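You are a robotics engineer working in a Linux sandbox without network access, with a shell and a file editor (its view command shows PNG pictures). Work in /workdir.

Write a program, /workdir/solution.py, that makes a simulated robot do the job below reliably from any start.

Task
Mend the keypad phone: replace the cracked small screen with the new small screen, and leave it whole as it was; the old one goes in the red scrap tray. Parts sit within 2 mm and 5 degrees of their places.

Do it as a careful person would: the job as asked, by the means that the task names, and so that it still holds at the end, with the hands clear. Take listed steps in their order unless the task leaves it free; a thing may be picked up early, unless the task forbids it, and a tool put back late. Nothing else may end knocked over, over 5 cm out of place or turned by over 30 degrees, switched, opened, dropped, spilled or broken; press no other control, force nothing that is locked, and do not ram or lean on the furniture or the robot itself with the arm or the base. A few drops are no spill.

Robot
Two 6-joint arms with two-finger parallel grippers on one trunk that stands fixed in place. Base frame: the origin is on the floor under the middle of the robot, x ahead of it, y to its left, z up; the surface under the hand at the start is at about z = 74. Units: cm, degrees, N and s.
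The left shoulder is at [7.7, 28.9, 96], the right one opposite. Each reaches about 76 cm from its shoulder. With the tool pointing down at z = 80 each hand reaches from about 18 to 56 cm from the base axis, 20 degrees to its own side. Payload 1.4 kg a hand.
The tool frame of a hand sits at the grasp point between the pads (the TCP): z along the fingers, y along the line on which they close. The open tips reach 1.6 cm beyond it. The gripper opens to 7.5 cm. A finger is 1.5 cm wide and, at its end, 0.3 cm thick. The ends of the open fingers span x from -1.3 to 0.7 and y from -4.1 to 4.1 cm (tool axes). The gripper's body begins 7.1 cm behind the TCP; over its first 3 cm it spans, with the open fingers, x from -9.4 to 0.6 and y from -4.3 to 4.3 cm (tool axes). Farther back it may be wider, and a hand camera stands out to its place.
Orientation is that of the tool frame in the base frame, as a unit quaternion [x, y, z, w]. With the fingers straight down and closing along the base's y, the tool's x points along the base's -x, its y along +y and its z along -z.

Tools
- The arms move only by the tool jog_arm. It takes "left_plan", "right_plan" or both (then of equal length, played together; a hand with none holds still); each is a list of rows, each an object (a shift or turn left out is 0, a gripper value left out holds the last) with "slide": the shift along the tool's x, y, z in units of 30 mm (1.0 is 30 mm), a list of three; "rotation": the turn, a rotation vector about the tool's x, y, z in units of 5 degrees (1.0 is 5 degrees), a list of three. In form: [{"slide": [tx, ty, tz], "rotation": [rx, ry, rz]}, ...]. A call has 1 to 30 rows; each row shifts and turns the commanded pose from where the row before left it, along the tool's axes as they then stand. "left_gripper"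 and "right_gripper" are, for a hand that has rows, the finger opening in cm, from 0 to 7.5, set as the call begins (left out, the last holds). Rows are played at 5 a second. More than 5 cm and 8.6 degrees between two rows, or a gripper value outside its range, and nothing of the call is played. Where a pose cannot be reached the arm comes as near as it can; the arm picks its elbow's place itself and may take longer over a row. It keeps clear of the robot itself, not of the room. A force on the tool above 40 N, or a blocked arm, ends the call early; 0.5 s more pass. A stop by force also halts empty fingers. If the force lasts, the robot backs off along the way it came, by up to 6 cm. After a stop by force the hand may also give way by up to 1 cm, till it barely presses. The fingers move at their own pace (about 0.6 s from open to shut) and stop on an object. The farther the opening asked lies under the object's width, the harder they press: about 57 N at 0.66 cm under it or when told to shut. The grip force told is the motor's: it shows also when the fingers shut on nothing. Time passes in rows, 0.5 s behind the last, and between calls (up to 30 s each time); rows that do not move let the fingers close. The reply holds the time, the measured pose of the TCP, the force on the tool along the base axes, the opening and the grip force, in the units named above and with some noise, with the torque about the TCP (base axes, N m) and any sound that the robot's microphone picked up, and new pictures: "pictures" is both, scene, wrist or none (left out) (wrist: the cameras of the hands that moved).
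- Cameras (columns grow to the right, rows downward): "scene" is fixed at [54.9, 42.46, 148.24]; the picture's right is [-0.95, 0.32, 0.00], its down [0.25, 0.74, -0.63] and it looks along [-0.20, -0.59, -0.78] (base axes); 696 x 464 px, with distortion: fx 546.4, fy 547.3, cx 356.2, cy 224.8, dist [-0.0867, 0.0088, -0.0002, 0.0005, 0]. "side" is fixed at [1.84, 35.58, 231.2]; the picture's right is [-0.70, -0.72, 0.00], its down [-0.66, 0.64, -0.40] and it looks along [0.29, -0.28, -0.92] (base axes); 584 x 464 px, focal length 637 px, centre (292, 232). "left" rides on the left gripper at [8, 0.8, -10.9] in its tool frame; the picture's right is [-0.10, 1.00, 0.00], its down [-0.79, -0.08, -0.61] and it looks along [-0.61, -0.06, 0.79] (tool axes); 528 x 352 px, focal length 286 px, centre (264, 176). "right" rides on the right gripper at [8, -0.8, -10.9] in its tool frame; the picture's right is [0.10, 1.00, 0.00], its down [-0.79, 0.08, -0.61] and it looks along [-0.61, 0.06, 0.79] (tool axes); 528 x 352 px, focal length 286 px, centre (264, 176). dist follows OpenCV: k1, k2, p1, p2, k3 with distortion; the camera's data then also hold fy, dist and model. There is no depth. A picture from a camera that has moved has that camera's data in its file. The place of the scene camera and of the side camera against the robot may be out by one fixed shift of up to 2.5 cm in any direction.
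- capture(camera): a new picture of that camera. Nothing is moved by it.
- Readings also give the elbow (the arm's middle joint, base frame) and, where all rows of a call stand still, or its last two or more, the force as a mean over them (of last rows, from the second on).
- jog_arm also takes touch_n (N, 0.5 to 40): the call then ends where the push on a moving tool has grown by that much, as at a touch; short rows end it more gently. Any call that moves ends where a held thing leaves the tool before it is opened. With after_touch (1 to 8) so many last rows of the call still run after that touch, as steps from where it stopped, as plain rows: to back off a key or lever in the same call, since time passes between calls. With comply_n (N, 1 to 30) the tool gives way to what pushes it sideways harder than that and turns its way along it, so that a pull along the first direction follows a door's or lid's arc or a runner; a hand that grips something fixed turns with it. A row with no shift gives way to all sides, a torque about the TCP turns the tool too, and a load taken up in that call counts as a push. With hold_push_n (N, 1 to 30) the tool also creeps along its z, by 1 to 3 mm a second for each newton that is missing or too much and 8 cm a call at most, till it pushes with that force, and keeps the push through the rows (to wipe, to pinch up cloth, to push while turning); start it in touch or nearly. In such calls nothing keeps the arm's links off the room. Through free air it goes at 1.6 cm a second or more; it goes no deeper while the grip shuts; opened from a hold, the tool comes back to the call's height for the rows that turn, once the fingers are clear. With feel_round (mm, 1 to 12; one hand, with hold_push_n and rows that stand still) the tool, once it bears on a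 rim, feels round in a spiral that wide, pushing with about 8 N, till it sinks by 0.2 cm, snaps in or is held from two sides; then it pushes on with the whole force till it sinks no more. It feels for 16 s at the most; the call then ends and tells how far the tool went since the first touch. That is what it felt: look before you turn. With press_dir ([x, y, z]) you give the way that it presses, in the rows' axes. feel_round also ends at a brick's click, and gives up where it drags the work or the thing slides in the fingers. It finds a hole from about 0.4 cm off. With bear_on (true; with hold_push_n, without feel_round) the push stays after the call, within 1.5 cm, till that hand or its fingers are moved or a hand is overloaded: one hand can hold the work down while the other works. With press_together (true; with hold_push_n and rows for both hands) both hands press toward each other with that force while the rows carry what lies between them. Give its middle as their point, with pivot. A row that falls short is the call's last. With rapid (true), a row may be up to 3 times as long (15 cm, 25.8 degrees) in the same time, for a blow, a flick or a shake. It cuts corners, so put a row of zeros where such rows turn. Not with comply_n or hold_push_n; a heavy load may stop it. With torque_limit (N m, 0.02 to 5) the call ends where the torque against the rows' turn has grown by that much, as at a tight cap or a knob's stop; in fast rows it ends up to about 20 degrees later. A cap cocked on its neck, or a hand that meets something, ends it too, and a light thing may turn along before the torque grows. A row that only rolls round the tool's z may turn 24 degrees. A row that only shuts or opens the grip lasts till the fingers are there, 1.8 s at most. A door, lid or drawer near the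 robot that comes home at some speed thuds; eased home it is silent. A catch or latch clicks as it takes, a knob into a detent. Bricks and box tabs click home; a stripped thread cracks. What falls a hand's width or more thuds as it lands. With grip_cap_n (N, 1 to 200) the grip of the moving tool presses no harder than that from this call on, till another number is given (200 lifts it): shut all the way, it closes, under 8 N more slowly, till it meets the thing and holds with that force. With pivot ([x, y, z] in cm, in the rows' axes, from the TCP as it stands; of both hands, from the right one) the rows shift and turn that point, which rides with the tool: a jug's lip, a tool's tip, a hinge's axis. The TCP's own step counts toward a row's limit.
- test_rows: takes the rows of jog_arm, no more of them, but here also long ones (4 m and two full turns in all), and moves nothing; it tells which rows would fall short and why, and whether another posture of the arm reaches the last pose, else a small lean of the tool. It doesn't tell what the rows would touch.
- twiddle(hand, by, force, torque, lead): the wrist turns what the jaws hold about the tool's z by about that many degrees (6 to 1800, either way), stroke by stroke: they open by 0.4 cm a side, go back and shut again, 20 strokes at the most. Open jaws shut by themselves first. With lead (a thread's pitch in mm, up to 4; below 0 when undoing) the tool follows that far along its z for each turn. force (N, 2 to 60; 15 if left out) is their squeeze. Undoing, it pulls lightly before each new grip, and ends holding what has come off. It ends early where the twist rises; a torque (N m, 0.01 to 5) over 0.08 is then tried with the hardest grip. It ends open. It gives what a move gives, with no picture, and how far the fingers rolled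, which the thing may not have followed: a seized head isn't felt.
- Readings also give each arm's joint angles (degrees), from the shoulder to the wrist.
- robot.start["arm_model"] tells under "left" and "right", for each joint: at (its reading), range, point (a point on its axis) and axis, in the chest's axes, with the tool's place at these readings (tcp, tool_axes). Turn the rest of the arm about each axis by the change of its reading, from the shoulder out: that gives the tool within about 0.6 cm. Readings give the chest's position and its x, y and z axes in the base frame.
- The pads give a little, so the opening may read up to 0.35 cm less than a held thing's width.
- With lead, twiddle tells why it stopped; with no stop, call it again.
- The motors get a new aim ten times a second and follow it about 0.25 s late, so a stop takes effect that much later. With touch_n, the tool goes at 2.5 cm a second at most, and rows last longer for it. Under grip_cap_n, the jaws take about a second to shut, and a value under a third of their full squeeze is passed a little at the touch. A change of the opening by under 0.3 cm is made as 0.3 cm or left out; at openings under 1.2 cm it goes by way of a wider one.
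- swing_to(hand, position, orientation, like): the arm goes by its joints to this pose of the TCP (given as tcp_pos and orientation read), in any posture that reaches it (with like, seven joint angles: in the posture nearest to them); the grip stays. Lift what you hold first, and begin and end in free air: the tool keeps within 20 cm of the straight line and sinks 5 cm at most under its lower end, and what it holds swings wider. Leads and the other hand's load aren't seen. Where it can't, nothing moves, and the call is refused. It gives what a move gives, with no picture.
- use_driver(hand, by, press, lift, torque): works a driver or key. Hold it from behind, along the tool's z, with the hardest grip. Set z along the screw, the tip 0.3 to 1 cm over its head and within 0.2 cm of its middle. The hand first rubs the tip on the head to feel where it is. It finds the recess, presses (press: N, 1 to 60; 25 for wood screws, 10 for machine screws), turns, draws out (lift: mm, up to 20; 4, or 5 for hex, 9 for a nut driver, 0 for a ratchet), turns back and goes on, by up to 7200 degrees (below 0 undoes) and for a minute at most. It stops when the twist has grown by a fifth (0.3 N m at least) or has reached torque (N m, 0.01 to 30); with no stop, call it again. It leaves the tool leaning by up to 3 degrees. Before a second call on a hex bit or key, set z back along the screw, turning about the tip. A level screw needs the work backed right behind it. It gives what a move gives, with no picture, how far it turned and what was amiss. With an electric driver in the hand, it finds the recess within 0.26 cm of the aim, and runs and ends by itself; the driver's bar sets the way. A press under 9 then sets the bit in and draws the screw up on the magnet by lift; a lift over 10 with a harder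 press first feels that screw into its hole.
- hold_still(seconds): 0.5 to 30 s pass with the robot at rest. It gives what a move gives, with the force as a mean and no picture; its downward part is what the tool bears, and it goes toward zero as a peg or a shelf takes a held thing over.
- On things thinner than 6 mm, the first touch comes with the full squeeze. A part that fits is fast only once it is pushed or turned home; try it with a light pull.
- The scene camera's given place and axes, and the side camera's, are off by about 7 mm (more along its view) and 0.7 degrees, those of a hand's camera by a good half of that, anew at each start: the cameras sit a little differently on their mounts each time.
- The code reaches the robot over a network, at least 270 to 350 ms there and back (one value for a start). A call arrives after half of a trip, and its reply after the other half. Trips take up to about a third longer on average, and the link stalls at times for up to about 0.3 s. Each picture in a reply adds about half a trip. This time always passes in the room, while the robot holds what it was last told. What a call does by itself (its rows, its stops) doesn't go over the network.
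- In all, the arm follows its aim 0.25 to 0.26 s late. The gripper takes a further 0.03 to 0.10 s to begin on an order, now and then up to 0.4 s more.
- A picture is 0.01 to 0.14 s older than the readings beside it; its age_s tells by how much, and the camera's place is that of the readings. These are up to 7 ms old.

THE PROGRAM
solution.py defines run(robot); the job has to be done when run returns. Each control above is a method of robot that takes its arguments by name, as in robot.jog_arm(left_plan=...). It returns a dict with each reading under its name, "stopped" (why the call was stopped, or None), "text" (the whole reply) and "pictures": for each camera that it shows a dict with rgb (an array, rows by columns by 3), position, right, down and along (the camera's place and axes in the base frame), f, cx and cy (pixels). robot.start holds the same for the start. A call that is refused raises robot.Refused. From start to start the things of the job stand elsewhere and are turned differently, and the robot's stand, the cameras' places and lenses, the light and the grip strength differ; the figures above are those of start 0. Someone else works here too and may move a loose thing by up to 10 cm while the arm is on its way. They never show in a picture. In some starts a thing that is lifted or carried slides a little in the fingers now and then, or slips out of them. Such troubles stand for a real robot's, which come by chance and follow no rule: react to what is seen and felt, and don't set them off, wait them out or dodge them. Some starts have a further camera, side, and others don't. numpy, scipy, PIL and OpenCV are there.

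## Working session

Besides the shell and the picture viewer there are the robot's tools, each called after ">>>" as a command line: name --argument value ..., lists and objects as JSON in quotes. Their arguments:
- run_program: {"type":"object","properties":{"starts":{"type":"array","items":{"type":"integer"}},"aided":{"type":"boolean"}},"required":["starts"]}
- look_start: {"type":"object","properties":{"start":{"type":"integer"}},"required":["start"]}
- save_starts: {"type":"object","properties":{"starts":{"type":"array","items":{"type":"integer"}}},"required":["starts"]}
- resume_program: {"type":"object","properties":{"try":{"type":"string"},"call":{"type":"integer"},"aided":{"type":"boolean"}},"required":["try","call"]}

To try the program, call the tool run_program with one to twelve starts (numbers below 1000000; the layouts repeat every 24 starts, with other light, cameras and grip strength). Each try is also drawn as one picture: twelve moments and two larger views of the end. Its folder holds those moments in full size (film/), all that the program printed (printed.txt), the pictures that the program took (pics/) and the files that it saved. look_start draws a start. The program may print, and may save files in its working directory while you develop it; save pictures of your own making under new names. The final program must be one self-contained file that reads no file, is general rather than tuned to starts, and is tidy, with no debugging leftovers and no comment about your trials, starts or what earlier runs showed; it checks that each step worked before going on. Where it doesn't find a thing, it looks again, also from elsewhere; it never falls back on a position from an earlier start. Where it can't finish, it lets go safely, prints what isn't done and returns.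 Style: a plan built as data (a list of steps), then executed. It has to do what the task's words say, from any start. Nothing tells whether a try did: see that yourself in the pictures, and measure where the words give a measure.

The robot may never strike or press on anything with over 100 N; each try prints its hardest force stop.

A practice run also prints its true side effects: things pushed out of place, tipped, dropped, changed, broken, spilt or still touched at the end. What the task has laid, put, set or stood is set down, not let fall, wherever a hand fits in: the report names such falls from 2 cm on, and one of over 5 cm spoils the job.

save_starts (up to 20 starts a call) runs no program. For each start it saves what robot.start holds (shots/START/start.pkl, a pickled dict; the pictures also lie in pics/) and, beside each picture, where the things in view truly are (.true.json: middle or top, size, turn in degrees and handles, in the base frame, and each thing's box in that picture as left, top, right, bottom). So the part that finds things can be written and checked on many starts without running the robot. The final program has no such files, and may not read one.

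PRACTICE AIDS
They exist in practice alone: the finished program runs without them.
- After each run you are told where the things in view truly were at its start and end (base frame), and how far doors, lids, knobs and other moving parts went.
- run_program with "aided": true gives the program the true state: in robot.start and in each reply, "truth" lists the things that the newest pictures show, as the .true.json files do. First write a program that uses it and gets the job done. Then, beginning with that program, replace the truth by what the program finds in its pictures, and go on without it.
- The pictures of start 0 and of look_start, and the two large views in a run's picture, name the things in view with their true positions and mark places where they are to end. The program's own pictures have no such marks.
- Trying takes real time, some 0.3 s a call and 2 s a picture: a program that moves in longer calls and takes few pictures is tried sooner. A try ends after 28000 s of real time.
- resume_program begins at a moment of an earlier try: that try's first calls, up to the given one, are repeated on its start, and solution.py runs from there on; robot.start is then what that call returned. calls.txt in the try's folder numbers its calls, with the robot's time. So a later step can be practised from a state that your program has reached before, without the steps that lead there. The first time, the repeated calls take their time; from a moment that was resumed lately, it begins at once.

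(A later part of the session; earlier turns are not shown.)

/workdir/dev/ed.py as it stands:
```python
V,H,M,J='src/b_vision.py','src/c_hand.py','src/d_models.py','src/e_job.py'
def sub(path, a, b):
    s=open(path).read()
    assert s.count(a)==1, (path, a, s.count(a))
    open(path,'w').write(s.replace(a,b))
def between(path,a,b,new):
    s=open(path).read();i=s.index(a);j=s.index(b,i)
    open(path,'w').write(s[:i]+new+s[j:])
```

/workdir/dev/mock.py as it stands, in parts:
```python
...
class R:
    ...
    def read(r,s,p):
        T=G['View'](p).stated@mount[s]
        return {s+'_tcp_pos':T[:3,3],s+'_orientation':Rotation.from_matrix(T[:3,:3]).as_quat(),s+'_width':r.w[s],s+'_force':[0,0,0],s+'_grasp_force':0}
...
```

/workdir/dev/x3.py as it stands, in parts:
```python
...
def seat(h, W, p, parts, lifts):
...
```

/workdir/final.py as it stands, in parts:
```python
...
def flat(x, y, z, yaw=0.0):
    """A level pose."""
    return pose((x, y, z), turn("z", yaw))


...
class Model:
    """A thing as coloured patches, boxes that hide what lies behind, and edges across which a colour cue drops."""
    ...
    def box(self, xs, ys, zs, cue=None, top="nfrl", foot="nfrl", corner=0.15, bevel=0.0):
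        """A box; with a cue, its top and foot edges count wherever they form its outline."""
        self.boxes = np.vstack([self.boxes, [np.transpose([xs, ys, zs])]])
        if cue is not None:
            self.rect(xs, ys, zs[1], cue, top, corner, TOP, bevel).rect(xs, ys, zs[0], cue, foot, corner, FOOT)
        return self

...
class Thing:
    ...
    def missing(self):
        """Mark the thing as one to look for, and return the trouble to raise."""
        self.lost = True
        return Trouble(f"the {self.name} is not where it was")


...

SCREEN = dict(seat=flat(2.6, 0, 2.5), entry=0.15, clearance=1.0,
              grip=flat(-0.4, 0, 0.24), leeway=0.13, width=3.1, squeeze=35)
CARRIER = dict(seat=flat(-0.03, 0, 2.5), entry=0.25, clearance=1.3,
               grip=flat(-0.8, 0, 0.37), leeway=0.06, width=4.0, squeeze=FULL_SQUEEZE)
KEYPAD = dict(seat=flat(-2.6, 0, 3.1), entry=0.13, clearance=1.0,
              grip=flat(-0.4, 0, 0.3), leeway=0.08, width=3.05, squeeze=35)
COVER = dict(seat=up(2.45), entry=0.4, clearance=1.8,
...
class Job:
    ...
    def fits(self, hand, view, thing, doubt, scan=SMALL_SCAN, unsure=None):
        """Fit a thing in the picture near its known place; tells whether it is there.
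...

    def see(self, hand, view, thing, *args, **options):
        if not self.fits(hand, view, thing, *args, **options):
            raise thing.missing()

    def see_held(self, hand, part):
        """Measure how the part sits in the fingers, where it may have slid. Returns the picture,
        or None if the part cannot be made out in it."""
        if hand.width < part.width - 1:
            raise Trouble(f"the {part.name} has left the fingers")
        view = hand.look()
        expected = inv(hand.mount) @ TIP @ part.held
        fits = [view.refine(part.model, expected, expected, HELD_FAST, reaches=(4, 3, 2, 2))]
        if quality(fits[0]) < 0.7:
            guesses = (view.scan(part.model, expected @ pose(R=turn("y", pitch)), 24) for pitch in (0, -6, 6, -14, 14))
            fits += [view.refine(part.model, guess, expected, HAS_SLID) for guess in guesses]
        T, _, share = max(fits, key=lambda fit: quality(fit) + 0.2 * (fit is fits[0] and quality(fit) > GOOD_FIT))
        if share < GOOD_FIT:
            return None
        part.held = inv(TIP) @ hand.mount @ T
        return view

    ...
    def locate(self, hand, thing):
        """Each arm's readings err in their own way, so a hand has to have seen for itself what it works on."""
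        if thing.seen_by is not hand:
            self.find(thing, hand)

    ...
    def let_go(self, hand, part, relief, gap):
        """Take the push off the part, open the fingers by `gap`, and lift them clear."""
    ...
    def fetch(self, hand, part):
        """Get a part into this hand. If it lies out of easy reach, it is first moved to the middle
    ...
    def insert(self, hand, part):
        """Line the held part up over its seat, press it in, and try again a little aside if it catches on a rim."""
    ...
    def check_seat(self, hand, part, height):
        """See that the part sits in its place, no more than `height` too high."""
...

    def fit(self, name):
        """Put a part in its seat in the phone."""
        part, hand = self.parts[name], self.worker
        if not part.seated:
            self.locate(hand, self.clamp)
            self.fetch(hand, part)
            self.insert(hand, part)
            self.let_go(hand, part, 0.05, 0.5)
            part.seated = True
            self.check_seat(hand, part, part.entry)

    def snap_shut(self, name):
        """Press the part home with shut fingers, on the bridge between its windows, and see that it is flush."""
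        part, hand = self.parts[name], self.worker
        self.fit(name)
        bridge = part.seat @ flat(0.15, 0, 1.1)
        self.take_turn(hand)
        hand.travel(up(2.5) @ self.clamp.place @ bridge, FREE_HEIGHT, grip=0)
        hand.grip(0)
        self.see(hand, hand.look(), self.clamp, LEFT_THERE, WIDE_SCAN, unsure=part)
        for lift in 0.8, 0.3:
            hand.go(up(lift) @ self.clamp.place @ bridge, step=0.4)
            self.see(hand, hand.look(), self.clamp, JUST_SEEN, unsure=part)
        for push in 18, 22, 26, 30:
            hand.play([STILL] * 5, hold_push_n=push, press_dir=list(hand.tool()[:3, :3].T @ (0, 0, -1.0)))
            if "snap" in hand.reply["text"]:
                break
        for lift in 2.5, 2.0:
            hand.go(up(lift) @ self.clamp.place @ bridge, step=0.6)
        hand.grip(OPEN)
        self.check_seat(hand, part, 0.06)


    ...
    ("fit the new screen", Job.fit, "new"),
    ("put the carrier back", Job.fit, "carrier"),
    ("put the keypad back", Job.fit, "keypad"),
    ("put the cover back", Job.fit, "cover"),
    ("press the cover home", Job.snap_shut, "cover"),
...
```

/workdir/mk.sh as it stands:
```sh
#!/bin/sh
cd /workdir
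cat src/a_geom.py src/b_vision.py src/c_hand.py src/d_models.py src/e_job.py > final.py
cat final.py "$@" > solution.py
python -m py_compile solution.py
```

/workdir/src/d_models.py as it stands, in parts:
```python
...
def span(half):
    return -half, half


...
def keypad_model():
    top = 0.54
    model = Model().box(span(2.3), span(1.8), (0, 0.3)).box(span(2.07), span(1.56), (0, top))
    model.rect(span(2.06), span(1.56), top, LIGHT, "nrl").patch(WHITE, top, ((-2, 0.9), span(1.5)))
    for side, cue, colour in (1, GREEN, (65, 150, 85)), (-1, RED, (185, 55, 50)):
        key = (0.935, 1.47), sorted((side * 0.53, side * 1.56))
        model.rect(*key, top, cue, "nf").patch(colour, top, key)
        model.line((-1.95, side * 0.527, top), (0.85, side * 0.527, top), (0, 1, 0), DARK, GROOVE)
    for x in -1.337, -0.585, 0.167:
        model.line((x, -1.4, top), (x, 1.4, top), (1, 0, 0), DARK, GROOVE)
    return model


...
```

View /workdir/pics/a.png

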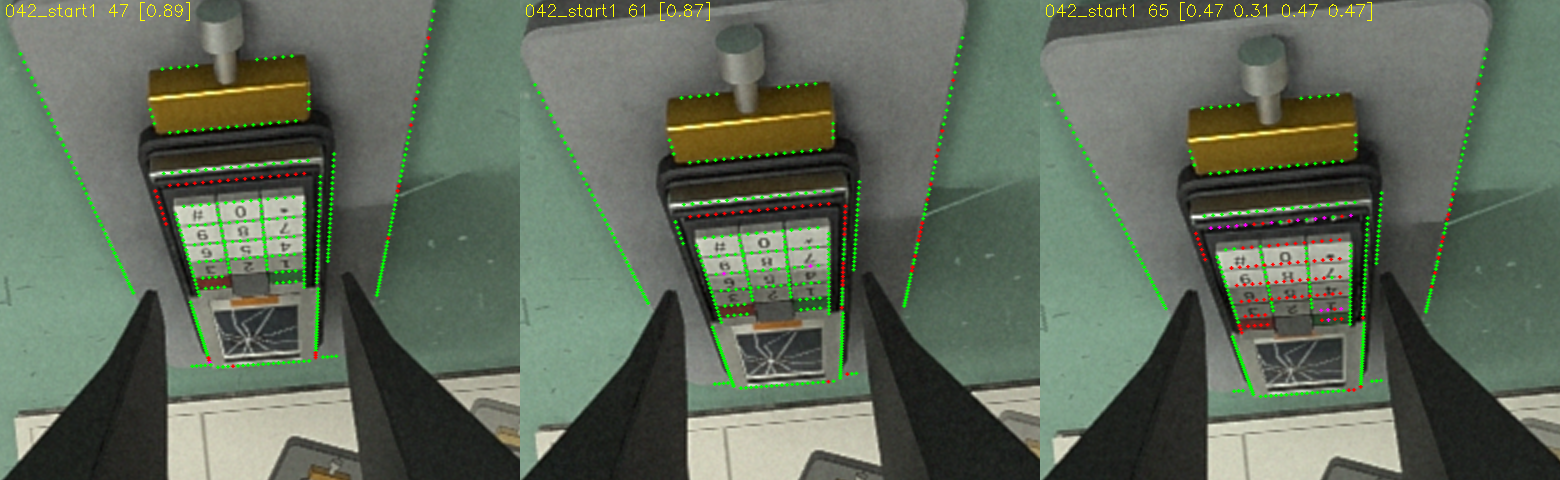

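```bash
cd /workdir && python - <<'EOF'
exec(open('dev/ed.py').read())
sub(M,'Model().box(span(2.3), span(1.8), (0, 0.3))','Model().box(span(2.4), span(1.8), (0, 0.3))')
sub(J,'''entry=0.13, clearance=1.0,
              grip=flat(-0.4, 0, 0.3), leeway=0.08, width=3.05, squeeze=35)''','''entry=0.15, clearance=1.0,
              grip=flat(-0.4, 0, 0.46), leeway=0.07, width=3.0, squeeze=30)''')
between(J,'    def see(self','    def see_held','''    def see(self, hand, view, thing, *args, unsure=None):
        """Fit a thing that has to be there. If only its top part spoils the phone's fit, that has left its seat."""
        if self.fits(hand, view, thing, *args, unsure=unsure):
            return
        for top in [part for part in self.parts.values() if part.seated and thing is self.clamp][-1:]:
            if self.fits(hand, view, thing, *args, unsure=top):
                top.seated = False
                raise top.missing()
        raise thing.missing()

''')
between(J,'    def fit(self, name)','    def snap_shut','''    def fit(self, *names):
        """Put these parts in their seats in the phone, one over the other."""
        hand = self.worker
        for part in map(self.parts.get, names):
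            if not part.seated:
                self.locate(hand, self.clamp)
                self.fetch(hand, part)
                self.insert(hand, part)
                self.let_go(hand, part, 0.05, 0.5)
                part.seated = True
                self.check_seat(hand, part, part.entry)

''')
sub(J,'''("put the carrier back", Job.fit, "carrier"),''','''("put the carrier back", Job.fit, "new", "carrier"),''')
sub(J,'''("put the keypad back", Job.fit, "keypad"),''','''("put the keypad back", Job.fit, "carrier", "keypad"),''')
sub(J,'''("put the cover back", Job.fit, "cover"),''','''("put the cover back", Job.fit, "keypad", "cover"),''')
EOF
./mk.sh dev/spy.py && echo ok
```

```text
ok
```

>>> run_program --starts '[0,1,2,3,4,5,6,7]' --aided true

```text
start 0: the program ran to its end; ended at 396 s after 263 calls; force stops 0; side effects: none; picture: runs/043_start0/film.png
truly, at the start (base frame, cm): new small screen middle [45.9, 14.4, 75.3], turned -119.0 degrees; steel carrier middle [51.0, -6.0, 76.9], turned -90.0 degrees; keypad middle [48.4, -6.0, 77.4], turned -90.0 degrees; keypad phone body middle [51.0, -6.0, 76.3], turned -90.0 degrees; blue phone cover middle [51.0, -6.0, 77.0], turned -90.0 degrees; cracked small screen middle [53.6, -6.0, 76.8], turned -90.0 degrees; red scrap tray top [51.7, -27.1, 74.4], turned -114.0 degrees; blue parts tray middle [45.9, 14.4, 74.5], turned -119.0 degrees; red scrap tray middle [51.7, -27.1, 74.5], turned -114.0 degrees; phone clamp middle [51.0, -6.0, 75.2], turned -90.0 degrees
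truly, at the end (base frame, cm): new small screen middle [53.6, -6.0, 76.8], turned -90.0 degrees; steel carrier middle [51.0, -6.0, 76.9], turned -90.0 degrees; keypad middle [48.5, -6.1, 77.4], turned -90.0 degrees; keypad phone body middle [51.0, -6.0, 76.3], turned -90.0 degrees; blue phone cover middle [51.0, -6.0, 77.0], turned -90.0 degrees; cracked small screen middle [51.9, -27.2, 74.6], turned -86.0 degrees; red scrap tray top [51.7, -27.1, 74.4], turned -114.0 degrees; blue parts tray middle [45.9, 14.4, 74.5], turned -119.0 degrees; red scrap tray middle [51.7, -27.1, 74.5], turned -114.0 degrees; phone clamp middle [51.0, -6.0, 75.2], turned -90.0 degrees
The phone is mended.

start 1: the program ran to its end; ended at 424 s after 292 calls; force stops 0; side effects: none; picture: runs/043_start1/film.png
truly, at the start (base frame, cm): new small screen middle [45.0, 26.5, 75.3], turned -55.0 degrees; steel carrier middle [51.0, 4.0, 76.9], turned -90.0 degrees; keypad middle [48.4, 4.0, 77.4], turned -90.0 degrees; keypad phone body middle [51.0, 4.0, 76.3], turned -90.0 degrees; blue phone cover middle [51.0, 4.0, 77.0], turned -90.0 degrees; cracked small screen middle [53.6, 4.0, 76.8], turned -90.0 degrees; red scrap tray top [49.3, -20.8, 74.4], turned -79.0 degrees; blue parts tray middle [45.0, 26.5, 74.5], turned -55.0 degrees; phone clamp middle [51.0, 4.0, 75.2], turned -90.0 degrees; red scrap tray middle [49.3, -20.8, 74.5], turned -79.0 degrees
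truly, at the end (base frame, cm): new small screen middle [53.6, 4.0, 76.8], turned -90.0 degrees; steel carrier middle [51.0, 4.0, 76.9], turned -90.0 degrees; keypad middle [48.4, 4.0, 77.4], turned -90.0 degrees; keypad phone body middle [51.0, 4.0, 76.3], turned -90.0 degrees; blue phone cover middle [51.0, 4.0, 77.0], turned -90.0 degrees; cracked small screen middle [49.4, -21.0, 74.6], turned -79.0 degrees; red scrap tray top [49.3, -20.8, 74.4], turned -79.0 degrees; blue parts tray middle [45.0, 26.5, 74.5], turned -55.0 degrees; red scrap tray middle [49.3, -20.8, 74.5], turned -79.0 degrees; phone clamp middle [51.0, 4.0, 75.2], turned -90.0 degrees
put the keypad back: the keypad does not sit right
The phone is mended.

start 2: the program ran to its end; ended at 377 s after 255 calls; force stops 0; side effects: none; picture: runs/043_start2/film.png
truly, at the start (base frame, cm): new small screen middle [48.9, 16.2, 75.3], turned -94.0 degrees; steel carrier middle [51.0, -6.0, 76.9], turned -90.0 degrees; keypad middle [48.4, -6.0, 77.4], turned -90.0 degrees; keypad phone body middle [51.0, -6.0, 76.3], turned -90.0 degrees; blue phone cover middle [51.0, -6.0, 77.0], turned -90.0 degrees; cracked small screen middle [53.6, -6.0, 76.8], turned -90.0 degrees; red scrap tray top [50.2, -19.7, 74.4], turned -78.0 degrees; red scrap tray middle [50.2, -19.7, 74.5], turned -78.0 degrees; blue parts tray middle [48.9, 16.2, 74.5], turned -94.0 degrees; phone clamp middle [51.0, -6.0, 75.2], turned -90.0 degrees
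truly, at the end (base frame, cm): new small screen middle [53.6, -6.0, 76.8], turned -90.0 degrees; steel carrier middle [51.0, -5.9, 76.9], turned -90.0 degrees; keypad middle [48.5, -5.9, 77.4], turned -90.0 degrees; keypad phone body middle [51.0, -6.0, 76.3], turned -90.0 degrees; blue phone cover middle [51.0, -6.0, 77.0], turned -90.0 degrees; cracked small screen middle [50.4, -19.9, 74.6], turned -76.0 degrees; red scrap tray top [50.2, -19.7, 74.4], turned -78.0 degrees; red scrap tray middle [50.2, -19.7, 74.5], turned -78.0 degrees; blue parts tray middle [48.9, 16.2, 74.5], turned -94.0 degrees; phone clamp middle [51.0, -6.0, 75.2], turned -90.0 degrees
The phone is mended.

start 3: the program ran to its end; ended at 367 s after 248 calls; force stops 0; side effects: none; picture: runs/043_start3/film.png
truly, at the start (base frame, cm): new small screen middle [50.0, 12.0, 75.3], turned -100.0 degrees; steel carrier middle [51.0, -6.0, 76.9], turned -90.0 degrees; keypad middle [48.4, -6.0, 77.4], turned -90.0 degrees; keypad phone body middle [51.0, -6.0, 76.3], turned -90.0 degrees; blue phone cover middle [51.0, -6.0, 77.0], turned -90.0 degrees; cracked small screen middle [53.6, -6.0, 76.8], turned -90.0 degrees; red scrap tray top [55.5, -26.9, 74.4], turned -91.0 degrees; red scrap tray middle [55.5, -26.9, 74.5], turned -91.0 degrees; phone clamp middle [51.0, -6.0, 75.2], turned -90.0 degrees; blue parts tray middle [50.0, 12.0, 74.5], turned -100.0 degrees
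truly, at the end (base frame, cm): new small screen middle [53.6, -6.0, 76.8], turned -90.0 degrees; steel carrier middle [51.0, -6.0, 76.9], turned -90.0 degrees; keypad middle [48.4, -6.0, 77.4], turned -90.0 degrees; keypad phone body middle [51.0, -6.0, 76.3], turned -90.0 degrees; blue phone cover middle [51.0, -6.0, 77.0], turned -90.0 degrees; cracked small screen middle [55.7, -26.9, 74.6], turned -87.0 degrees; red scrap tray top [55.5, -26.9, 74.4], turned -91.0 degrees; red scrap tray middle [55.5, -26.9, 74.5], turned -91.0 degrees; blue parts tray middle [50.0, 12.0, 74.5], turned -100.0 degrees; phone clamp middle [51.0, -6.0, 75.2], turned -90.0 degrees
The phone is mended.

start 4: the program ran to its end; ended at 670 s after 493 calls; force stops 0; side effects: none; picture: runs/043_start4/film.png
truly, at the start (base frame, cm): new small screen middle [46.1, 28.3, 75.3], turned -105.0 degrees; steel carrier middle [51.0, 9.0, 76.9], turned -90.0 degrees; keypad middle [48.4, 9.0, 77.4], turned -90.0 degrees; keypad phone body middle [51.0, 9.0, 76.3], turned -90.0 degrees; blue phone cover middle [51.0, 9.0, 77.0], turned -90.0 degrees; cracked small screen middle [53.6, 9.0, 76.8], turned -90.0 degrees; red scrap tray top [52.9, -7.7, 74.4], turned -94.0 degrees; blue parts tray middle [46.1, 28.3, 74.5], turned -105.0 degrees; phone clamp middle [51.0, 9.0, 75.2], turned -90.0 degrees; red scrap tray middle [52.9, -7.7, 74.5], turned -94.0 degrees
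truly, at the end (base frame, cm): new small screen middle [53.6, 9.0, 76.8], turned -90.0 degrees; steel carrier middle [51.0, 9.0, 76.9], turned -90.0 degrees; keypad middle [48.5, 9.0, 77.4], turned -90.0 degrees; keypad phone body middle [51.0, 9.0, 76.3], turned -90.0 degrees; blue phone cover middle [51.0, 9.0, 77.0], turned -90.0 degrees; cracked small screen middle [53.0, -7.6, 74.6], turned -66.0 degrees; red scrap tray top [52.9, -7.7, 74.4], turned -94.0 degrees; blue parts tray middle [46.1, 28.3, 74.5], turned -105.0 degrees; phone clamp middle [51.0, 9.0, 75.2], turned -90.0 degrees; red scrap tray middle [52.9, -7.7, 74.5], turned -94.0 degrees
put the keypad back: the keypad does not sit right
put the keypad back: the keypad does not sit right
put the keypad back: the keypad does not sit right
put the keypad back: the keypad does not sit right
The phone is mended.

start 5: the program ran to its end; ended at 398 s after 286 calls; force stops 0; side effects: none; picture: runs/043_start5/film.png
truly, at the start (base frame, cm): new small screen middle [48.8, 18.1, 75.3], turned -85.0 degrees; steel carrier middle [51.0, 4.0, 76.9], turned -90.0 degrees; keypad middle [48.4, 4.0, 77.4], turned -90.0 degrees; keypad phone body middle [51.0, 4.0, 76.3], turned -90.0 degrees; blue phone cover middle [51.0, 4.0, 77.0], turned -90.0 degrees; cracked small screen middle [53.6, 4.0, 76.8], turned -90.0 degrees; red scrap tray top [53.1, -16.7, 74.4], turned -80.0 degrees; blue parts tray middle [48.8, 18.1, 74.5], turned -85.0 degrees; phone clamp middle [51.0, 4.0, 75.2], turned -90.0 degrees; red scrap tray middle [53.1, -16.7, 74.5], turned -80.0 degrees
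truly, at the end (base frame, cm): new small screen middle [53.6, 4.0, 76.8], turned -90.0 degrees; steel carrier middle [51.0, 4.0, 76.9], turned -90.0 degrees; keypad middle [48.4, 4.0, 77.4], turned -90.0 degrees; keypad phone body middle [51.0, 4.0, 76.3], turned -90.0 degrees; blue phone cover middle [51.0, 4.0, 77.0], turned -90.0 degrees; cracked small screen middle [55.5, -15.0, 74.6], turned -75.0 degrees; red scrap tray top [53.1, -16.7, 74.4], turned -80.0 degrees; blue parts tray middle [48.8, 18.1, 74.5], turned -85.0 degrees; red scrap tray middle [53.1, -16.7, 74.5], turned -80.0 degrees; phone clamp middle [51.0, 4.0, 75.2], turned -90.0 degrees
The phone is mended.

start 6: the program ran to its end; ended at 450 s after 295 calls; force stops 0; side effects: none; picture: runs/043_start6/film.png
truly, at the start (base frame, cm): new small screen middle [49.3, 38.7, 75.3], turned -103.0 degrees; steel carrier middle [51.0, 14.0, 76.9], turned -90.0 degrees; keypad middle [48.4, 14.0, 77.4], turned -90.0 degrees; keypad phone body middle [51.0, 14.0, 76.3], turned -90.0 degrees; blue phone cover middle [51.0, 14.0, 77.0], turned -90.0 degrees; cracked small screen middle [53.6, 14.0, 76.8], turned -90.0 degrees; red scrap tray top [52.6, -9.0, 74.4], turned -114.0 degrees; phone clamp middle [51.0, 14.0, 75.2], turned -90.0 degrees; blue parts tray middle [49.3, 38.7, 74.5], turned -103.0 degrees; red scrap tray middle [52.6, -9.0, 74.5], turned -114.0 degrees; keypad phone leaflet middle [77.2, 18.4, 87.3], turned -83.0 degrees
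truly, at the end (base frame, cm): new small screen middle [53.6, 14.0, 76.8], turned -90.0 degrees; steel carrier middle [51.0, 14.0, 76.9], turned -90.0 degrees; keypad middle [48.5, 14.0, 77.4], turned -90.0 degrees; keypad phone body middle [51.0, 14.0, 76.3], turned -90.0 degrees; blue phone cover middle [51.0, 14.0, 77.0], turned -90.0 degrees; cracked small screen middle [52.6, -9.1, 74.6], turned -64.0 degrees; red scrap tray top [52.6, -9.0, 74.4], turned -114.0 degrees; blue parts tray middle [49.3, 38.7, 74.5], turned -103.0 degrees; phone clamp middle [51.0, 14.0, 75.2], turned -90.0 degrees; red scrap tray middle [52.6, -9.0, 74.5], turned -114.0 degrees
put the keypad back: the keypad does not sit right
The phone is mended.

start 7: the program ran to its end; ended at 395 s after 271 calls; force stops 0; side effects: none; picture: runs/043_start7/film.png
truly, at the start (base frame, cm): new small screen middle [55.1, 19.1, 75.3], turned -103.0 degrees; steel carrier middle [51.0, 4.0, 76.9], turned -90.0 degrees; keypad middle [48.4, 4.0, 77.4], turned -90.0 degrees; keypad phone body middle [51.0, 4.0, 76.3], turned -90.0 degrees; blue phone cover middle [51.0, 4.0, 77.0], turned -90.0 degrees; cracked small screen middle [53.6, 4.0, 76.8], turned -90.0 degrees; red scrap tray top [50.2, -18.0, 74.4], turned -62.0 degrees; red scrap tray middle [50.2, -18.0, 74.5], turned -62.0 degrees; blue parts tray middle [55.1, 19.1, 74.5], turned -103.0 degrees; phone clamp middle [51.0, 4.0, 75.2], turned -90.0 degrees; keypad phone leaflet middle [74.9, 9.1, 87.3], turned -90.0 degrees
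truly, at the end (base frame, cm): new small screen middle [53.6, 4.0, 76.8], turned -90.0 degrees; steel carrier middle [51.0, 4.0, 76.9], turned -90.0 degrees; keypad middle [48.4, 4.0, 77.4], turned -90.0 degrees; keypad phone body middle [51.0, 4.0, 76.3], turned -90.0 degrees; blue phone cover middle [51.0, 4.0, 77.0], turned -90.0 degrees; cracked small screen middle [50.3, -18.1, 74.6], turned -76.0 degrees; red scrap tray top [50.2, -18.0, 74.4], turned -62.0 degrees; red scrap tray middle [50.2, -18.0, 74.5], turned -62.0 degrees; blue parts tray middle [55.1, 19.1, 74.5], turned -103.0 degrees; phone clamp middle [51.0, 4.0, 75.2], turned -90.0 degrees
The phone is mended.
```

```bash
cd /workdir && for s in 0 1 2 3 4 5 6 7; do echo "-- $s"; awk '/== insert (left|right) keypad/{f=1} /== pick|== fit/{f=0} f && /see phone.*keypad \[/ {print substr($0,1,120)} /see keypad.*seat/{print "      CHECK", $1, $4, substr($0,index($0,"seat"))}' runs/043_start$s/trace.txt | grep -v " at \[" | cut -c1-130; done | head -150
```

```text
-- 0
#193 see phone 0.97  keypad [ 0.01 -0.01  1.19  0.24 -0.02  0.07] F [-1.7, -1.0, 0.2] 
#195 see phone 0.81  keypad [-0.13  0.06  0.44  0.08  0.27  0.09] F [-1.3, -1.3, 1.4] 
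#197 see phone 0.98  keypad [-0.1   0.09  0.35  0.1   0.36  0.1 ] F [-1.6, -1.5, 0.6] 
#199 see phone 0.98  keypad [-0.03 -0.    0.31 -0.11  0.03 -0.21] F [-1.3, -0.8, -0.8] 
#201 see phone 0.82  keypad [ 0.05  0.05  0.06 -0.08 -0.16 -0.25] F [0.6, 1.6, 6.5] 
      CHECK #206 1.00 seat [ 0.03 -0.06  0.    0.27 -0.2   0.34] true [48.5, -6.1, 77.4] 0.0 0
-- 1
#196 see phone 0.97  keypad [-0.07 -0.05  1.08 -0.04 -0.02 -0.43] F [-0.9, 0.9, 0.6] 
#198 see phone 0.92  keypad [-0.12 -0.06  0.39 -0.06  0.22 -0.13] F [0.4, -0.2, -0.1] 
#200 see phone 0.89  keypad [-0.08 -0.09  0.32 -0.06  0.13 -0.13] F [-0.6, 2.4, 0.5] 
#202 see phone 0.89  keypad [ 0.1  -0.04  0.46  0.16 -0.06  0.28] F [-3.3, 1.9, 0.3] 
#204 see phone 0.94  keypad [-0.03  0.03  0.29  0.33  0.06  0.25] F [1.6, -0.6, 0.4] 
#206 see phone 0.85  keypad [ 0.01 -0.02  0.14  0.28 -0.16  0.27] F [-3.0, 1.7, 3.4] 
#208 see phone 0.88  keypad [-0.01 -0.03  0.06  0.15 -0.84  0.13] F [-1.6, 0.6, 11.1] 
      CHECK #213 1.00 seat [ 0.02 -0.02  0.12 -0.26 -0.97  0.13] true [48.5, 4.0, 77.5] 0.0 1
#228 see phone 0.89  keypad [ 0.13  0.06  1.25 -0.41 -0.11 -0.2 ] F [-2.4, 0.9, -0.4] 
#230 see phone 0.89  keypad [-0.07 -0.08  0.43 -0.37  0.13 -0.23] F [-1.1, 0.6, 0.5] 
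#232 see phone 0.91  keypad [-0.02  0.    0.36  0.05 -0.06  0.16] F [-1.6, 0.7, 0.2] 
#234 see phone 0.89  keypad [-0.03 -0.02  0.09  0.14 -0.05  0.12] F [-2.3, 1.9, 3.4] 
#236 see phone 0.87  keypad [-0.02 -0.02  0.02  0.1  -0.16  0.15] F [-0.9, 0.6, 9.6] 
      CHECK #241 1.00 seat [-0.05  0.01  0.06 -0.22  0.09 -0.19] true [48.4, 4.0, 77.4] 0.0 0
-- 2
#187 see phone 0.93  keypad [ 0.21 -0.21  1.07 -0.15 -0.28  0.15] F [-0.7, -1.2, -0.5] 
#189 see phone 0.96  keypad [-0.06 -0.06  0.48 -0.21 -0.2   0.17] F [0.8, 0.1, 1.1] 
#191 see phone 0.91  keypad [-0.06  0.07  0.29  0.    0.05 -0.09] F [-0.9, -1.1, 0.8] 
#193 see phone 0.93  keypad [-0.05  0.08  0.32  0.02  0.05 -0.07] F [-1.5, -0.1, -0.3] 
#195 see phone 0.95  keypad [-0.05  0.08  0.32  0.04  0.05 -0.14] F [-1.1, 0.1, -0.1] 
#197 see phone 0.94  keypad [ 0.    0.03  0.37  0.04  0.04 -0.15] F [0.0, 0.0, 0.0] 
#199 see phone 0.74  keypad [ 0.03  0.04  0.09  0.07 -0.05 -0.18] F [-0.4, -1.0, 2.6] 
#201 see phone 0.76  keypad [ 0.04  0.04 -0.01  0.1  -0.3  -0.19] F [-0.9, -1.0, 7.5] 
      CHECK #206 1.00 seat [0.01 0.04 0.02 0.41 0.06 0.05] true [48.5, -5.9, 77.4] 0.0 0
-- 3
#193 see phone 0.98  keypad [ 0.   -0.02  1.02 -0.16 -0.03  0.43] F [-0.9, -0.7, -0.9] 
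#195 see phone 0.98  keypad [-0.01  0.02  0.52 -0.16  0.03  0.18] F [-1.1, 0.0, 1.1] 
#197 see phone 0.78  keypad [ 0.03  0.06  0.02 -0.15 -0.16  0.22] F [-1.2, 0.2, 6.4] 
      CHECK #202 1.00 seat [ 0.02  0.04  0.01  0.37  0.03 -0.02] true [48.5, -5.9, 77.4] 0.0 0
-- 4
#224 see phone 0.96  keypad [ 0.11  0.21  0.99 -0.03  0.15 -0.12] F [-2.6, 1.7, 0.5] 
#226 see phone 0.99  keypad [-0.02  0.04  0.45 -0.06  0.24 -0.31] F [-0.6, 0.0, 1.1] 
#228 see phone 0.87  keypad [-0.08 -0.07  0.1  -0.09 -0.09 -0.32] F [-1.2, 0.1, 3.9] 
#230 see phone 0.90  keypad [-0.06 -0.04  0.06 -0.03 -0.52 -0.25] F [-4.1, 1.8, 8.5] 
      CHECK #235 1.00 seat [-0.14 -0.01  0.11 -0.24  0.39  0.72] true [48.4, 9.0, 77.4] 1.0 0
#248 see phone 0.90  keypad [ 0.07  0.05  1.05 -0.14 -0.33 -0.33] F [-0.3, 1.1, -0.9] 
#250 see phone 0.95  keypad [-0.07 -0.02  0.37 -0.    0.14  0.01] F [0.0, 0.8, 0.1] 
#252 see phone 0.89  keypad [-0.08 -0.02  0.11  0.05 -0.39  0.02] F [-2.6, 0.5, 5.3] 
#254 see phone 0.90  keypad [-0.08 -0.03  0.1   0.25 -0.38  0.01] F [-5.3, 1.5, 9.4] 
#256 see phone 0.89  keypad [-0.13 -0.03  0.29  0.43 -0.08 -0.08] F [-2.4, 1.2, 0.1] 
#258 see phone 0.95  keypad [-0.09  0.05  0.29  0.16  0.05 -0.02] F [-0.7, 0.1, -1.3] 
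#260 see phone 0.96  keypad [ 0.07 -0.01  0.46  0.06 -0.17  0.  ] F [-0.9, -0.3, -0.1] 
#262 see phone 0.97  keypad [ 0.09 -0.01  0.46  0.06 -0.18  0.02] F [-0.9, 0.3, 0.1] 
#264 see phone 0.95  keypad [ 0.06  0.01  0.42  0.08 -0.19  0.01] F [0.0, -0.5, -0.3] 
#266 see phone 0.90  keypad [-0.1  -0.03  0.06 -0.21  0.02  0.01] F [-0.4, 0.5, 7.7] 
      CHECK #271 0.99 seat [-0.11  0.03  0.11 -0.22  0.27 -0.22] true [48.4, 9.0, 77.4] 0.0 0
#286 see phone 0.93  keypad [ 0.26  0.13  0.97 -0.38 -0.34 -0.17] F [-1.8, 1.8, 0.0] 
#288 see phone 0.95  keypad [ 0.08  0.04  0.38  0.12 -0.01 -0.15] F [0.6, -0.4, 0.2] 
#290 see phone 0.88  keypad [ 0.01 -0.07  0.37  0.11 -0.02 -0.12] F [-0.1, -0.2, -0.4] 
#292 see phone 0.93  keypad [ 0.01 -0.08  0.35  0.06  0.07  0.04] F [0.4, -0.5, -0.2] 
#294 see phone 0.94  keypad [-0.18  0.01  0.23  0.2   0.32  0.06] F [1.1, -1.0, 0.2] 
#296 see phone 0.97  keypad [-0.13 -0.    0.27  0.22  0.19  0.05] F [-0.3, -0.2, -0.9] 
#298 see phone 0.95  keypad [-0.06 -0.03  0.4   0.04 -0.1   0.01] F [0.8, -0.5, -0.7] 
#300 see phone 0.89  keypad [ 0.09 -0.09  0.2  -0.02 -0.42 -0.01] F [-2.6, 1.9, 3.5] 
#302 see phone 0.94  keypad [ 0.14  0.    0.48  0.04 -0.18  0.02] F [-1.2, 0.8, -0.5] 
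#304 see phone 0.98  keypad [ 0.07  0.04  0.44  0.16 -0.18  0.11] F [0.4, 0.0, 0.0] 
#306 see phone 0.99  keypad [-0.1   0.07  0.3   0.02  0.13  0.06] F [0.2, -0.3, -0.8] 
#308 see phone 0.99  keypad [-0.07  0.06  0.31  0.04  0.    0.04] F [-1.4, -0.2, -0.8] 
#310 see phone 0.93  keypad [-0.06  0.05  0.32  0.05 -0.01  0.05] F [0.0, 0.0, -0.2] 
#312 see phone 0.95  keypad [ 0.09 -0.03  0.47 -0.05 -0.08  0.12] F [-0.6, 1.1, -0.6] 
#314 see phone 0.87  keypad [ 0.09 -0.02  0.2  -0.02 -0.46 -0.08] F [-3.5, 2.0, 3.7] 
#316 see phone 0.87  keypad [ 0.08 -0.03  0.16 -0.02 -1.2  -0.01] F [-1.7, 0.2, 7.2] 
#318 see phone 0.95  keypad [-0.17  0.11  0.33  0.07 -0.39  0.  ] F [0.4, -0.2, 0.1] 
#320 see phone 0.99  keypad [ 0.    0.08  0.49  0.04 -0.63  0.02] F [-0.4, 0.7, -0.7] 
#322 see phone 0.97  keypad [-0.05 -0.    0.51  0.06 -0.25 -0.09] F [1.0, -0.1, -0.2] 
#324 see phone 0.94  keypad [-0.03  0.    0.19 -0.07  0.02 -0.11] F [-1.4, 0.3, 3.1] 
#326 see phone 0.86  keypad [-0.06  0.    0.13 -0.1  -0.7  -0.12] F [-1.0, -0.1, 10.7] 
#328 see phone 0.89  keypad [ 0.06 -0.08  0.42 -0.09 -0.4  -0.09] F [-1.2, 0.9, 0.5] 
#330 see phone 0.91  keypad [ 0.14 -0.1   0.47 -0.12 -0.07 -0.03] F [-3.6, 1.4, 0.0] 
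#332 see phone 0.96  keypad [-0.06  0.01  0.27 -0.08 -0.02  0.08] F [1.0, -1.4, -0.3] 
#334 see phone 0.89  keypad [ 0.13 -0.07  0.42 -0.03  0.04  0.01] F [-3.0, 1.5, -0.4] 
#336 see phone 0.88  keypad [ 0.13 -0.07  0.44 -0.03  0.04  0.05] F [-0.6, 1.3, 0.6] 
#338 see phone 0.95  keypad [ 0.13 -0.01  0.41 -0.04  0.05  0.07] F [0.6, -0.3, -0.5] 
#340 see phone 0.97  keypad [ 0.07  0.03  0.19 -0.04 -0.47  0.04] F [-3.2, 0.8, 4.6] 
#342 see phone 0.94  keypad [ 0.08  0.01  0.16 -0.1  -0.93  0.07] F [-4.7, 0.6, 10.0] 
#344 see phone 0.87  keypad [-0.11  0.1   0.28 -0.06 -0.59 -0.19] F [0.6, -0.1, 0.2] 
#346 see phone 0.97  keypad [ 0.05  0.03  0.51  0.19 -0.57 -0.19] F [-1.5, -0.7, 0.2] 
#348 see phone 0.70  keypad [ 0.1   0.01  0.19 -0.12 -0.97 -0.21] F [-1.7, 0.4, 4.1] 
#350 see phone 0.90  keypad [ 0.14 -0.    0.17 -0.24 -0.87  0.01] F [-1.7, 0.6, 11.3] 
#352 see phone 0.88  keypad [-0.13  0.07  0.32 -0.09 -0.46 -0.07] F [0.6, -0.5, -0.2] 
#354 see phone 0.88  keypad [-0.09  0.07  0.2   0.11 -0.35  0.  ] F [-2.0, 0.3, 5.0] 
#356 see phone 0.90  keypad [-0.09  0.03  0.14 -0.02 -0.41  0.08] F [-0.5, 0.0, 8.4] 
#358 see phone 0.92  keypad [ 0.13 -0.08  0.42  0.13 -0.17  0.02] F [-1.6, 1.2, 0.2] 
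#360 see phone 0.88  keypad [ 0.14 -0.01  0.33 -0.05  0.19  0.1 ] F [2.7, -2.5, -0.3] 
#362 see phone 0.90  keypad [ 0.14 -0.01  0.2  -0.11 -0.52  0.07] F [-0.8, 0.7, 4.8] 
#364 see phone 0.90  keypad [-0.06 -0.02  0.26 -0.09 -0.37  0.13] F [1.0, -1.1, -0.8] 
#366 see phone 0.91  keypad [-0.09 -0.01  0.12  0.12 -0.12  0.12] F [-1.2, 1.3, 6.2] 
      CHECK #371 1.00 seat [-0.07 -0.    0.12 -0.16  0.4   0.12] true [48.5, 9.0, 77.4] 0.0 0
#386 see phone 0.92  keypad [ 0.22  0.22  1.15 -0.1  -0.34 -0.28] F [-1.8, 1.0, 0.2] 
#388 see phone 0.95  keypad [ 0.04  0.14  0.38  0.09  0.07 -0.33] F [-1.9, 1.4, 0.5] 
#390 see phone 0.96  keypad [ 0.07 -0.01  0.42 -0.04  0.08 -0.07] F [-2.3, 0.3, -0.3] 
#392 see phone 0.97  keypad [ 0.08 -0.02  0.42  0.01  0.1  -0.07] F [-1.1, 0.7, -0.5] 
#394 see phone 0.93  keypad [-0.03  0.01  0.33  0.21  0.22 -0.1 ] F [-0.5, 1.1, -0.4] 
#396 see phone 0.90  keypad [-0.05 -0.01  0.1  -0.1  -0.8   0.1 ] F [-1.1, 0.3, 7.2] 
#398 see phone 0.86  keypad [-0.06 -0.03  0.09 -0.01 -0.8   0.05] F [-4.3, 1.4, 12.3] 
#400 see phone 0.94  keypad [-0.2   0.02  0.19  0.22 -0.42 -0.02] F [-1.1, 0.5, 0.8] 
#402 see phone 0.93  keypad [-0.08 -0.14  0.38  0.18  0.07  0.19] F [1.8, -1.2, -0.2] 
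#404 see phone 0.95  keypad [-0.03 -0.05  0.38  0.06  0.03  0.27] F [0.6, 0.3, 0.2] 
#406 see phone 0.85  keypad [-0.03 -0.04  0.15  0.1  -0.74  0.15] F [-2.5, 0.2, 7.1] 
#408 see phone 0.90  keypad [-0.05 -0.06  0.12  0.01 -0.65  0.08] F [-4.4, 2.3, 7.8] 
#410 see phone 0.88  keypad [-0.05  0.02  0.36 -0.21 -0.32  0.05] F [-1.1, 0.6, 0.2] 
#412 see phone 0.95  keypad [-0.07  0.02  0.15  0.11 -0.35  0.1 ] F [-3.7, 1.4, 3.8] 
#414 see phone 0.91  keypad [-0.09 -0.01  0.08  0.09 -0.45  0.06] F [-4.2, 2.1, 11.3] 
      CHECK #419 1.00 seat [-0.08  0.    0.09 -0.24  0.18  0.05] true [48.5, 9.0, 77.4] 0.0 0
#434 see phone 0.93  keypad [ 0.08 -0.04  1.05 -0.12 -0.04 -0.5 ] F [-1.1, 1.3, 0.0] 
#436 see phone 0.86  keypad [-0.02 -0.14  0.4  -0.2   0.19 -0.2 ] F [-2.0, 0.1, 0.3] 
#438 see phone 0.88  keypad [-0.09 -0.11  0.32 -0.2   0.18 -0.19] F [0.3, -0.1, -0.1] 
#440 see phone 0.88  keypad [ 0.1  -0.06  0.46  0.15 -0.17  0.22] F [-1.0, 0.7, -0.2] 
#442 see phone 0.96  keypad [-0.03  0.    0.3   0.17 -0.01  0.2 ] F [0.9, -0.8, -0.1] 
#444 see phone 0.90  keypad [-0.08  0.02  0.07  0.16  0.08  0.15] F [-1.1, 0.2, 2.0] 
      CHECK #449 1.00 seat [-0.07  0.02  0.09 -0.26  0.37 -0.13] true [48.5, 9.0, 77.4] 0.0 0
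-- 5
#212 see phone 0.95  keypad [ 0.26  0.09  0.87 -0.16 -0.07  0.14] F [-1.3, 2.5, 0.3] 
#214 see phone 0.97  keypad [-0.1   0.05  0.3  -0.1   0.17  0.12] F [1.3, -1.5, 0.1] 
#216 see phone 0.94  keypad [-0.05 -0.01  0.38 -0.12 -0.01  0.14] F [-1.3, 0.4, 0.2] 
#218 see phone 0.97  keypad [ 0.04 -0.07  0.12 -0.23 -0.55 -0.25] F [0.3, -0.2, 5.7] 
#220 see phone 0.90  keypad [ 0.05 -0.08  0.09  0.04 -0.48 -0.27] F [-1.6, 0.7, 9.4] 
#222 see phone 0.94  keypad [-0.12  0.03  0.15  0.3  -0.16 -0.2 ] F [-0.3, -0.4, -0.3] 
#224 see phone 0.97  keypad [-0.    0.    0.36  0.28 -0.26 -0.16] F [0.1, 0.4, -1.2] 
#226 see phone 0.89  keypad [ 0.13 -0.03  0.1  -0.23 -1.32 -0.1 ] F [-1.4, 1.2, 4.8] 
#228 see phone 0.93  keypad [-0.03 -0.13  0.36 -0.19 -0.66 -0.23] F [-0.5, 1.2, -0.1] 
#230 see phone 0.87  keypad [-0.04 -0.04  0.44  0.27 -0.23  0.13] F [-2.3, 1.1, 0.6] 
#232 see phone 0.87  keypad [ 0.    0.02  0.09 -0.09 -0.45  0.2 ] F [1.0, -1.5, 6.8] 
      CHECK #237 1.00 seat [-0.01  0.03  0.02 -0.16  0.03 -0.08] true [48.4, 4.0, 77.4] 0.0 0
-- 6
#204 see phone 0.92  keypad [ 0.11 -0.    1.1  -0.05 -0.25 -0.28] F [-1.5, 1.0, -0.4] 
#206 see phone 0.94  keypad [-0.01 -0.08  0.39 -0.02  0.03 -0.35] F [0.7, -0.7, -0.7] 
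#208 see phone 0.92  keypad [-0.03 -0.09  0.37 -0.11  0.14 -0.09] F [-0.5, 0.7, 0.9] 
#210 see phone 0.94  keypad [-0.03 -0.09  0.38 -0.13  0.13 -0.12] F [0.0, -0.2, -0.1] 
#212 see phone 0.94  keypad [-0.04 -0.09  0.39 -0.17  0.14 -0.14] F [1.1, 0.6, -0.7] 
#214 see phone 0.94  keypad [-0.01  0.01  0.39 -0.1   0.12  0.01] F [0.6, 0.1, 0.5] 
#216 see phone 0.92  keypad [ 0.02  0.02  0.15 -0.2  -0.1  -0.02] F [-1.1, 0.3, 3.8] 
#218 see phone 0.78  keypad [-0.01  0.02  0.05 -0.03 -0.9   0.02] F [-3.0, -0.3, 13.1] 
      CHECK #223 1.00 seat [-0.05  0.01  0.11 -0.07 -0.53 -0.21] true [48.5, 14.0, 77.5] 0.0 1
#240 see phone 0.92  keypad [ 0.11  0.06  1.1  -0.24 -0.44 -0.04] F [-1.7, 0.7, 0.1] 
#242 see phone 0.96  keypad [-0.03 -0.02  0.49  0.    0.11 -0.16] F [-0.2, 0.3, 0.3] 
#244 see phone 0.95  keypad [-0.03 -0.02  0.08 -0.08 -0.61 -0.16] F [-1.5, 0.9, 4.6] 
#246 see phone 0.94  keypad [-0.03 -0.03  0.05  0.16 -0.56 -0.17] F [-3.9, 0.8, 11.9] 
      CHECK #251 1.00 seat [-0.06 -0.03  0.08 -0.11  0.18 -0.07] true [48.5, 14.0, 77.4] 0.0 0
-- 7
#200 see phone 0.96  keypad [-0.06 -0.14  1.02 -0.3   0.03 -0.47] F [-0.9, 0.0, 0.4] 
#202 see phone 0.97  keypad [-0.06 -0.06  0.44 -0.03 -0.03 -0.23] F [0.6, -0.4, 0.6] 
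```

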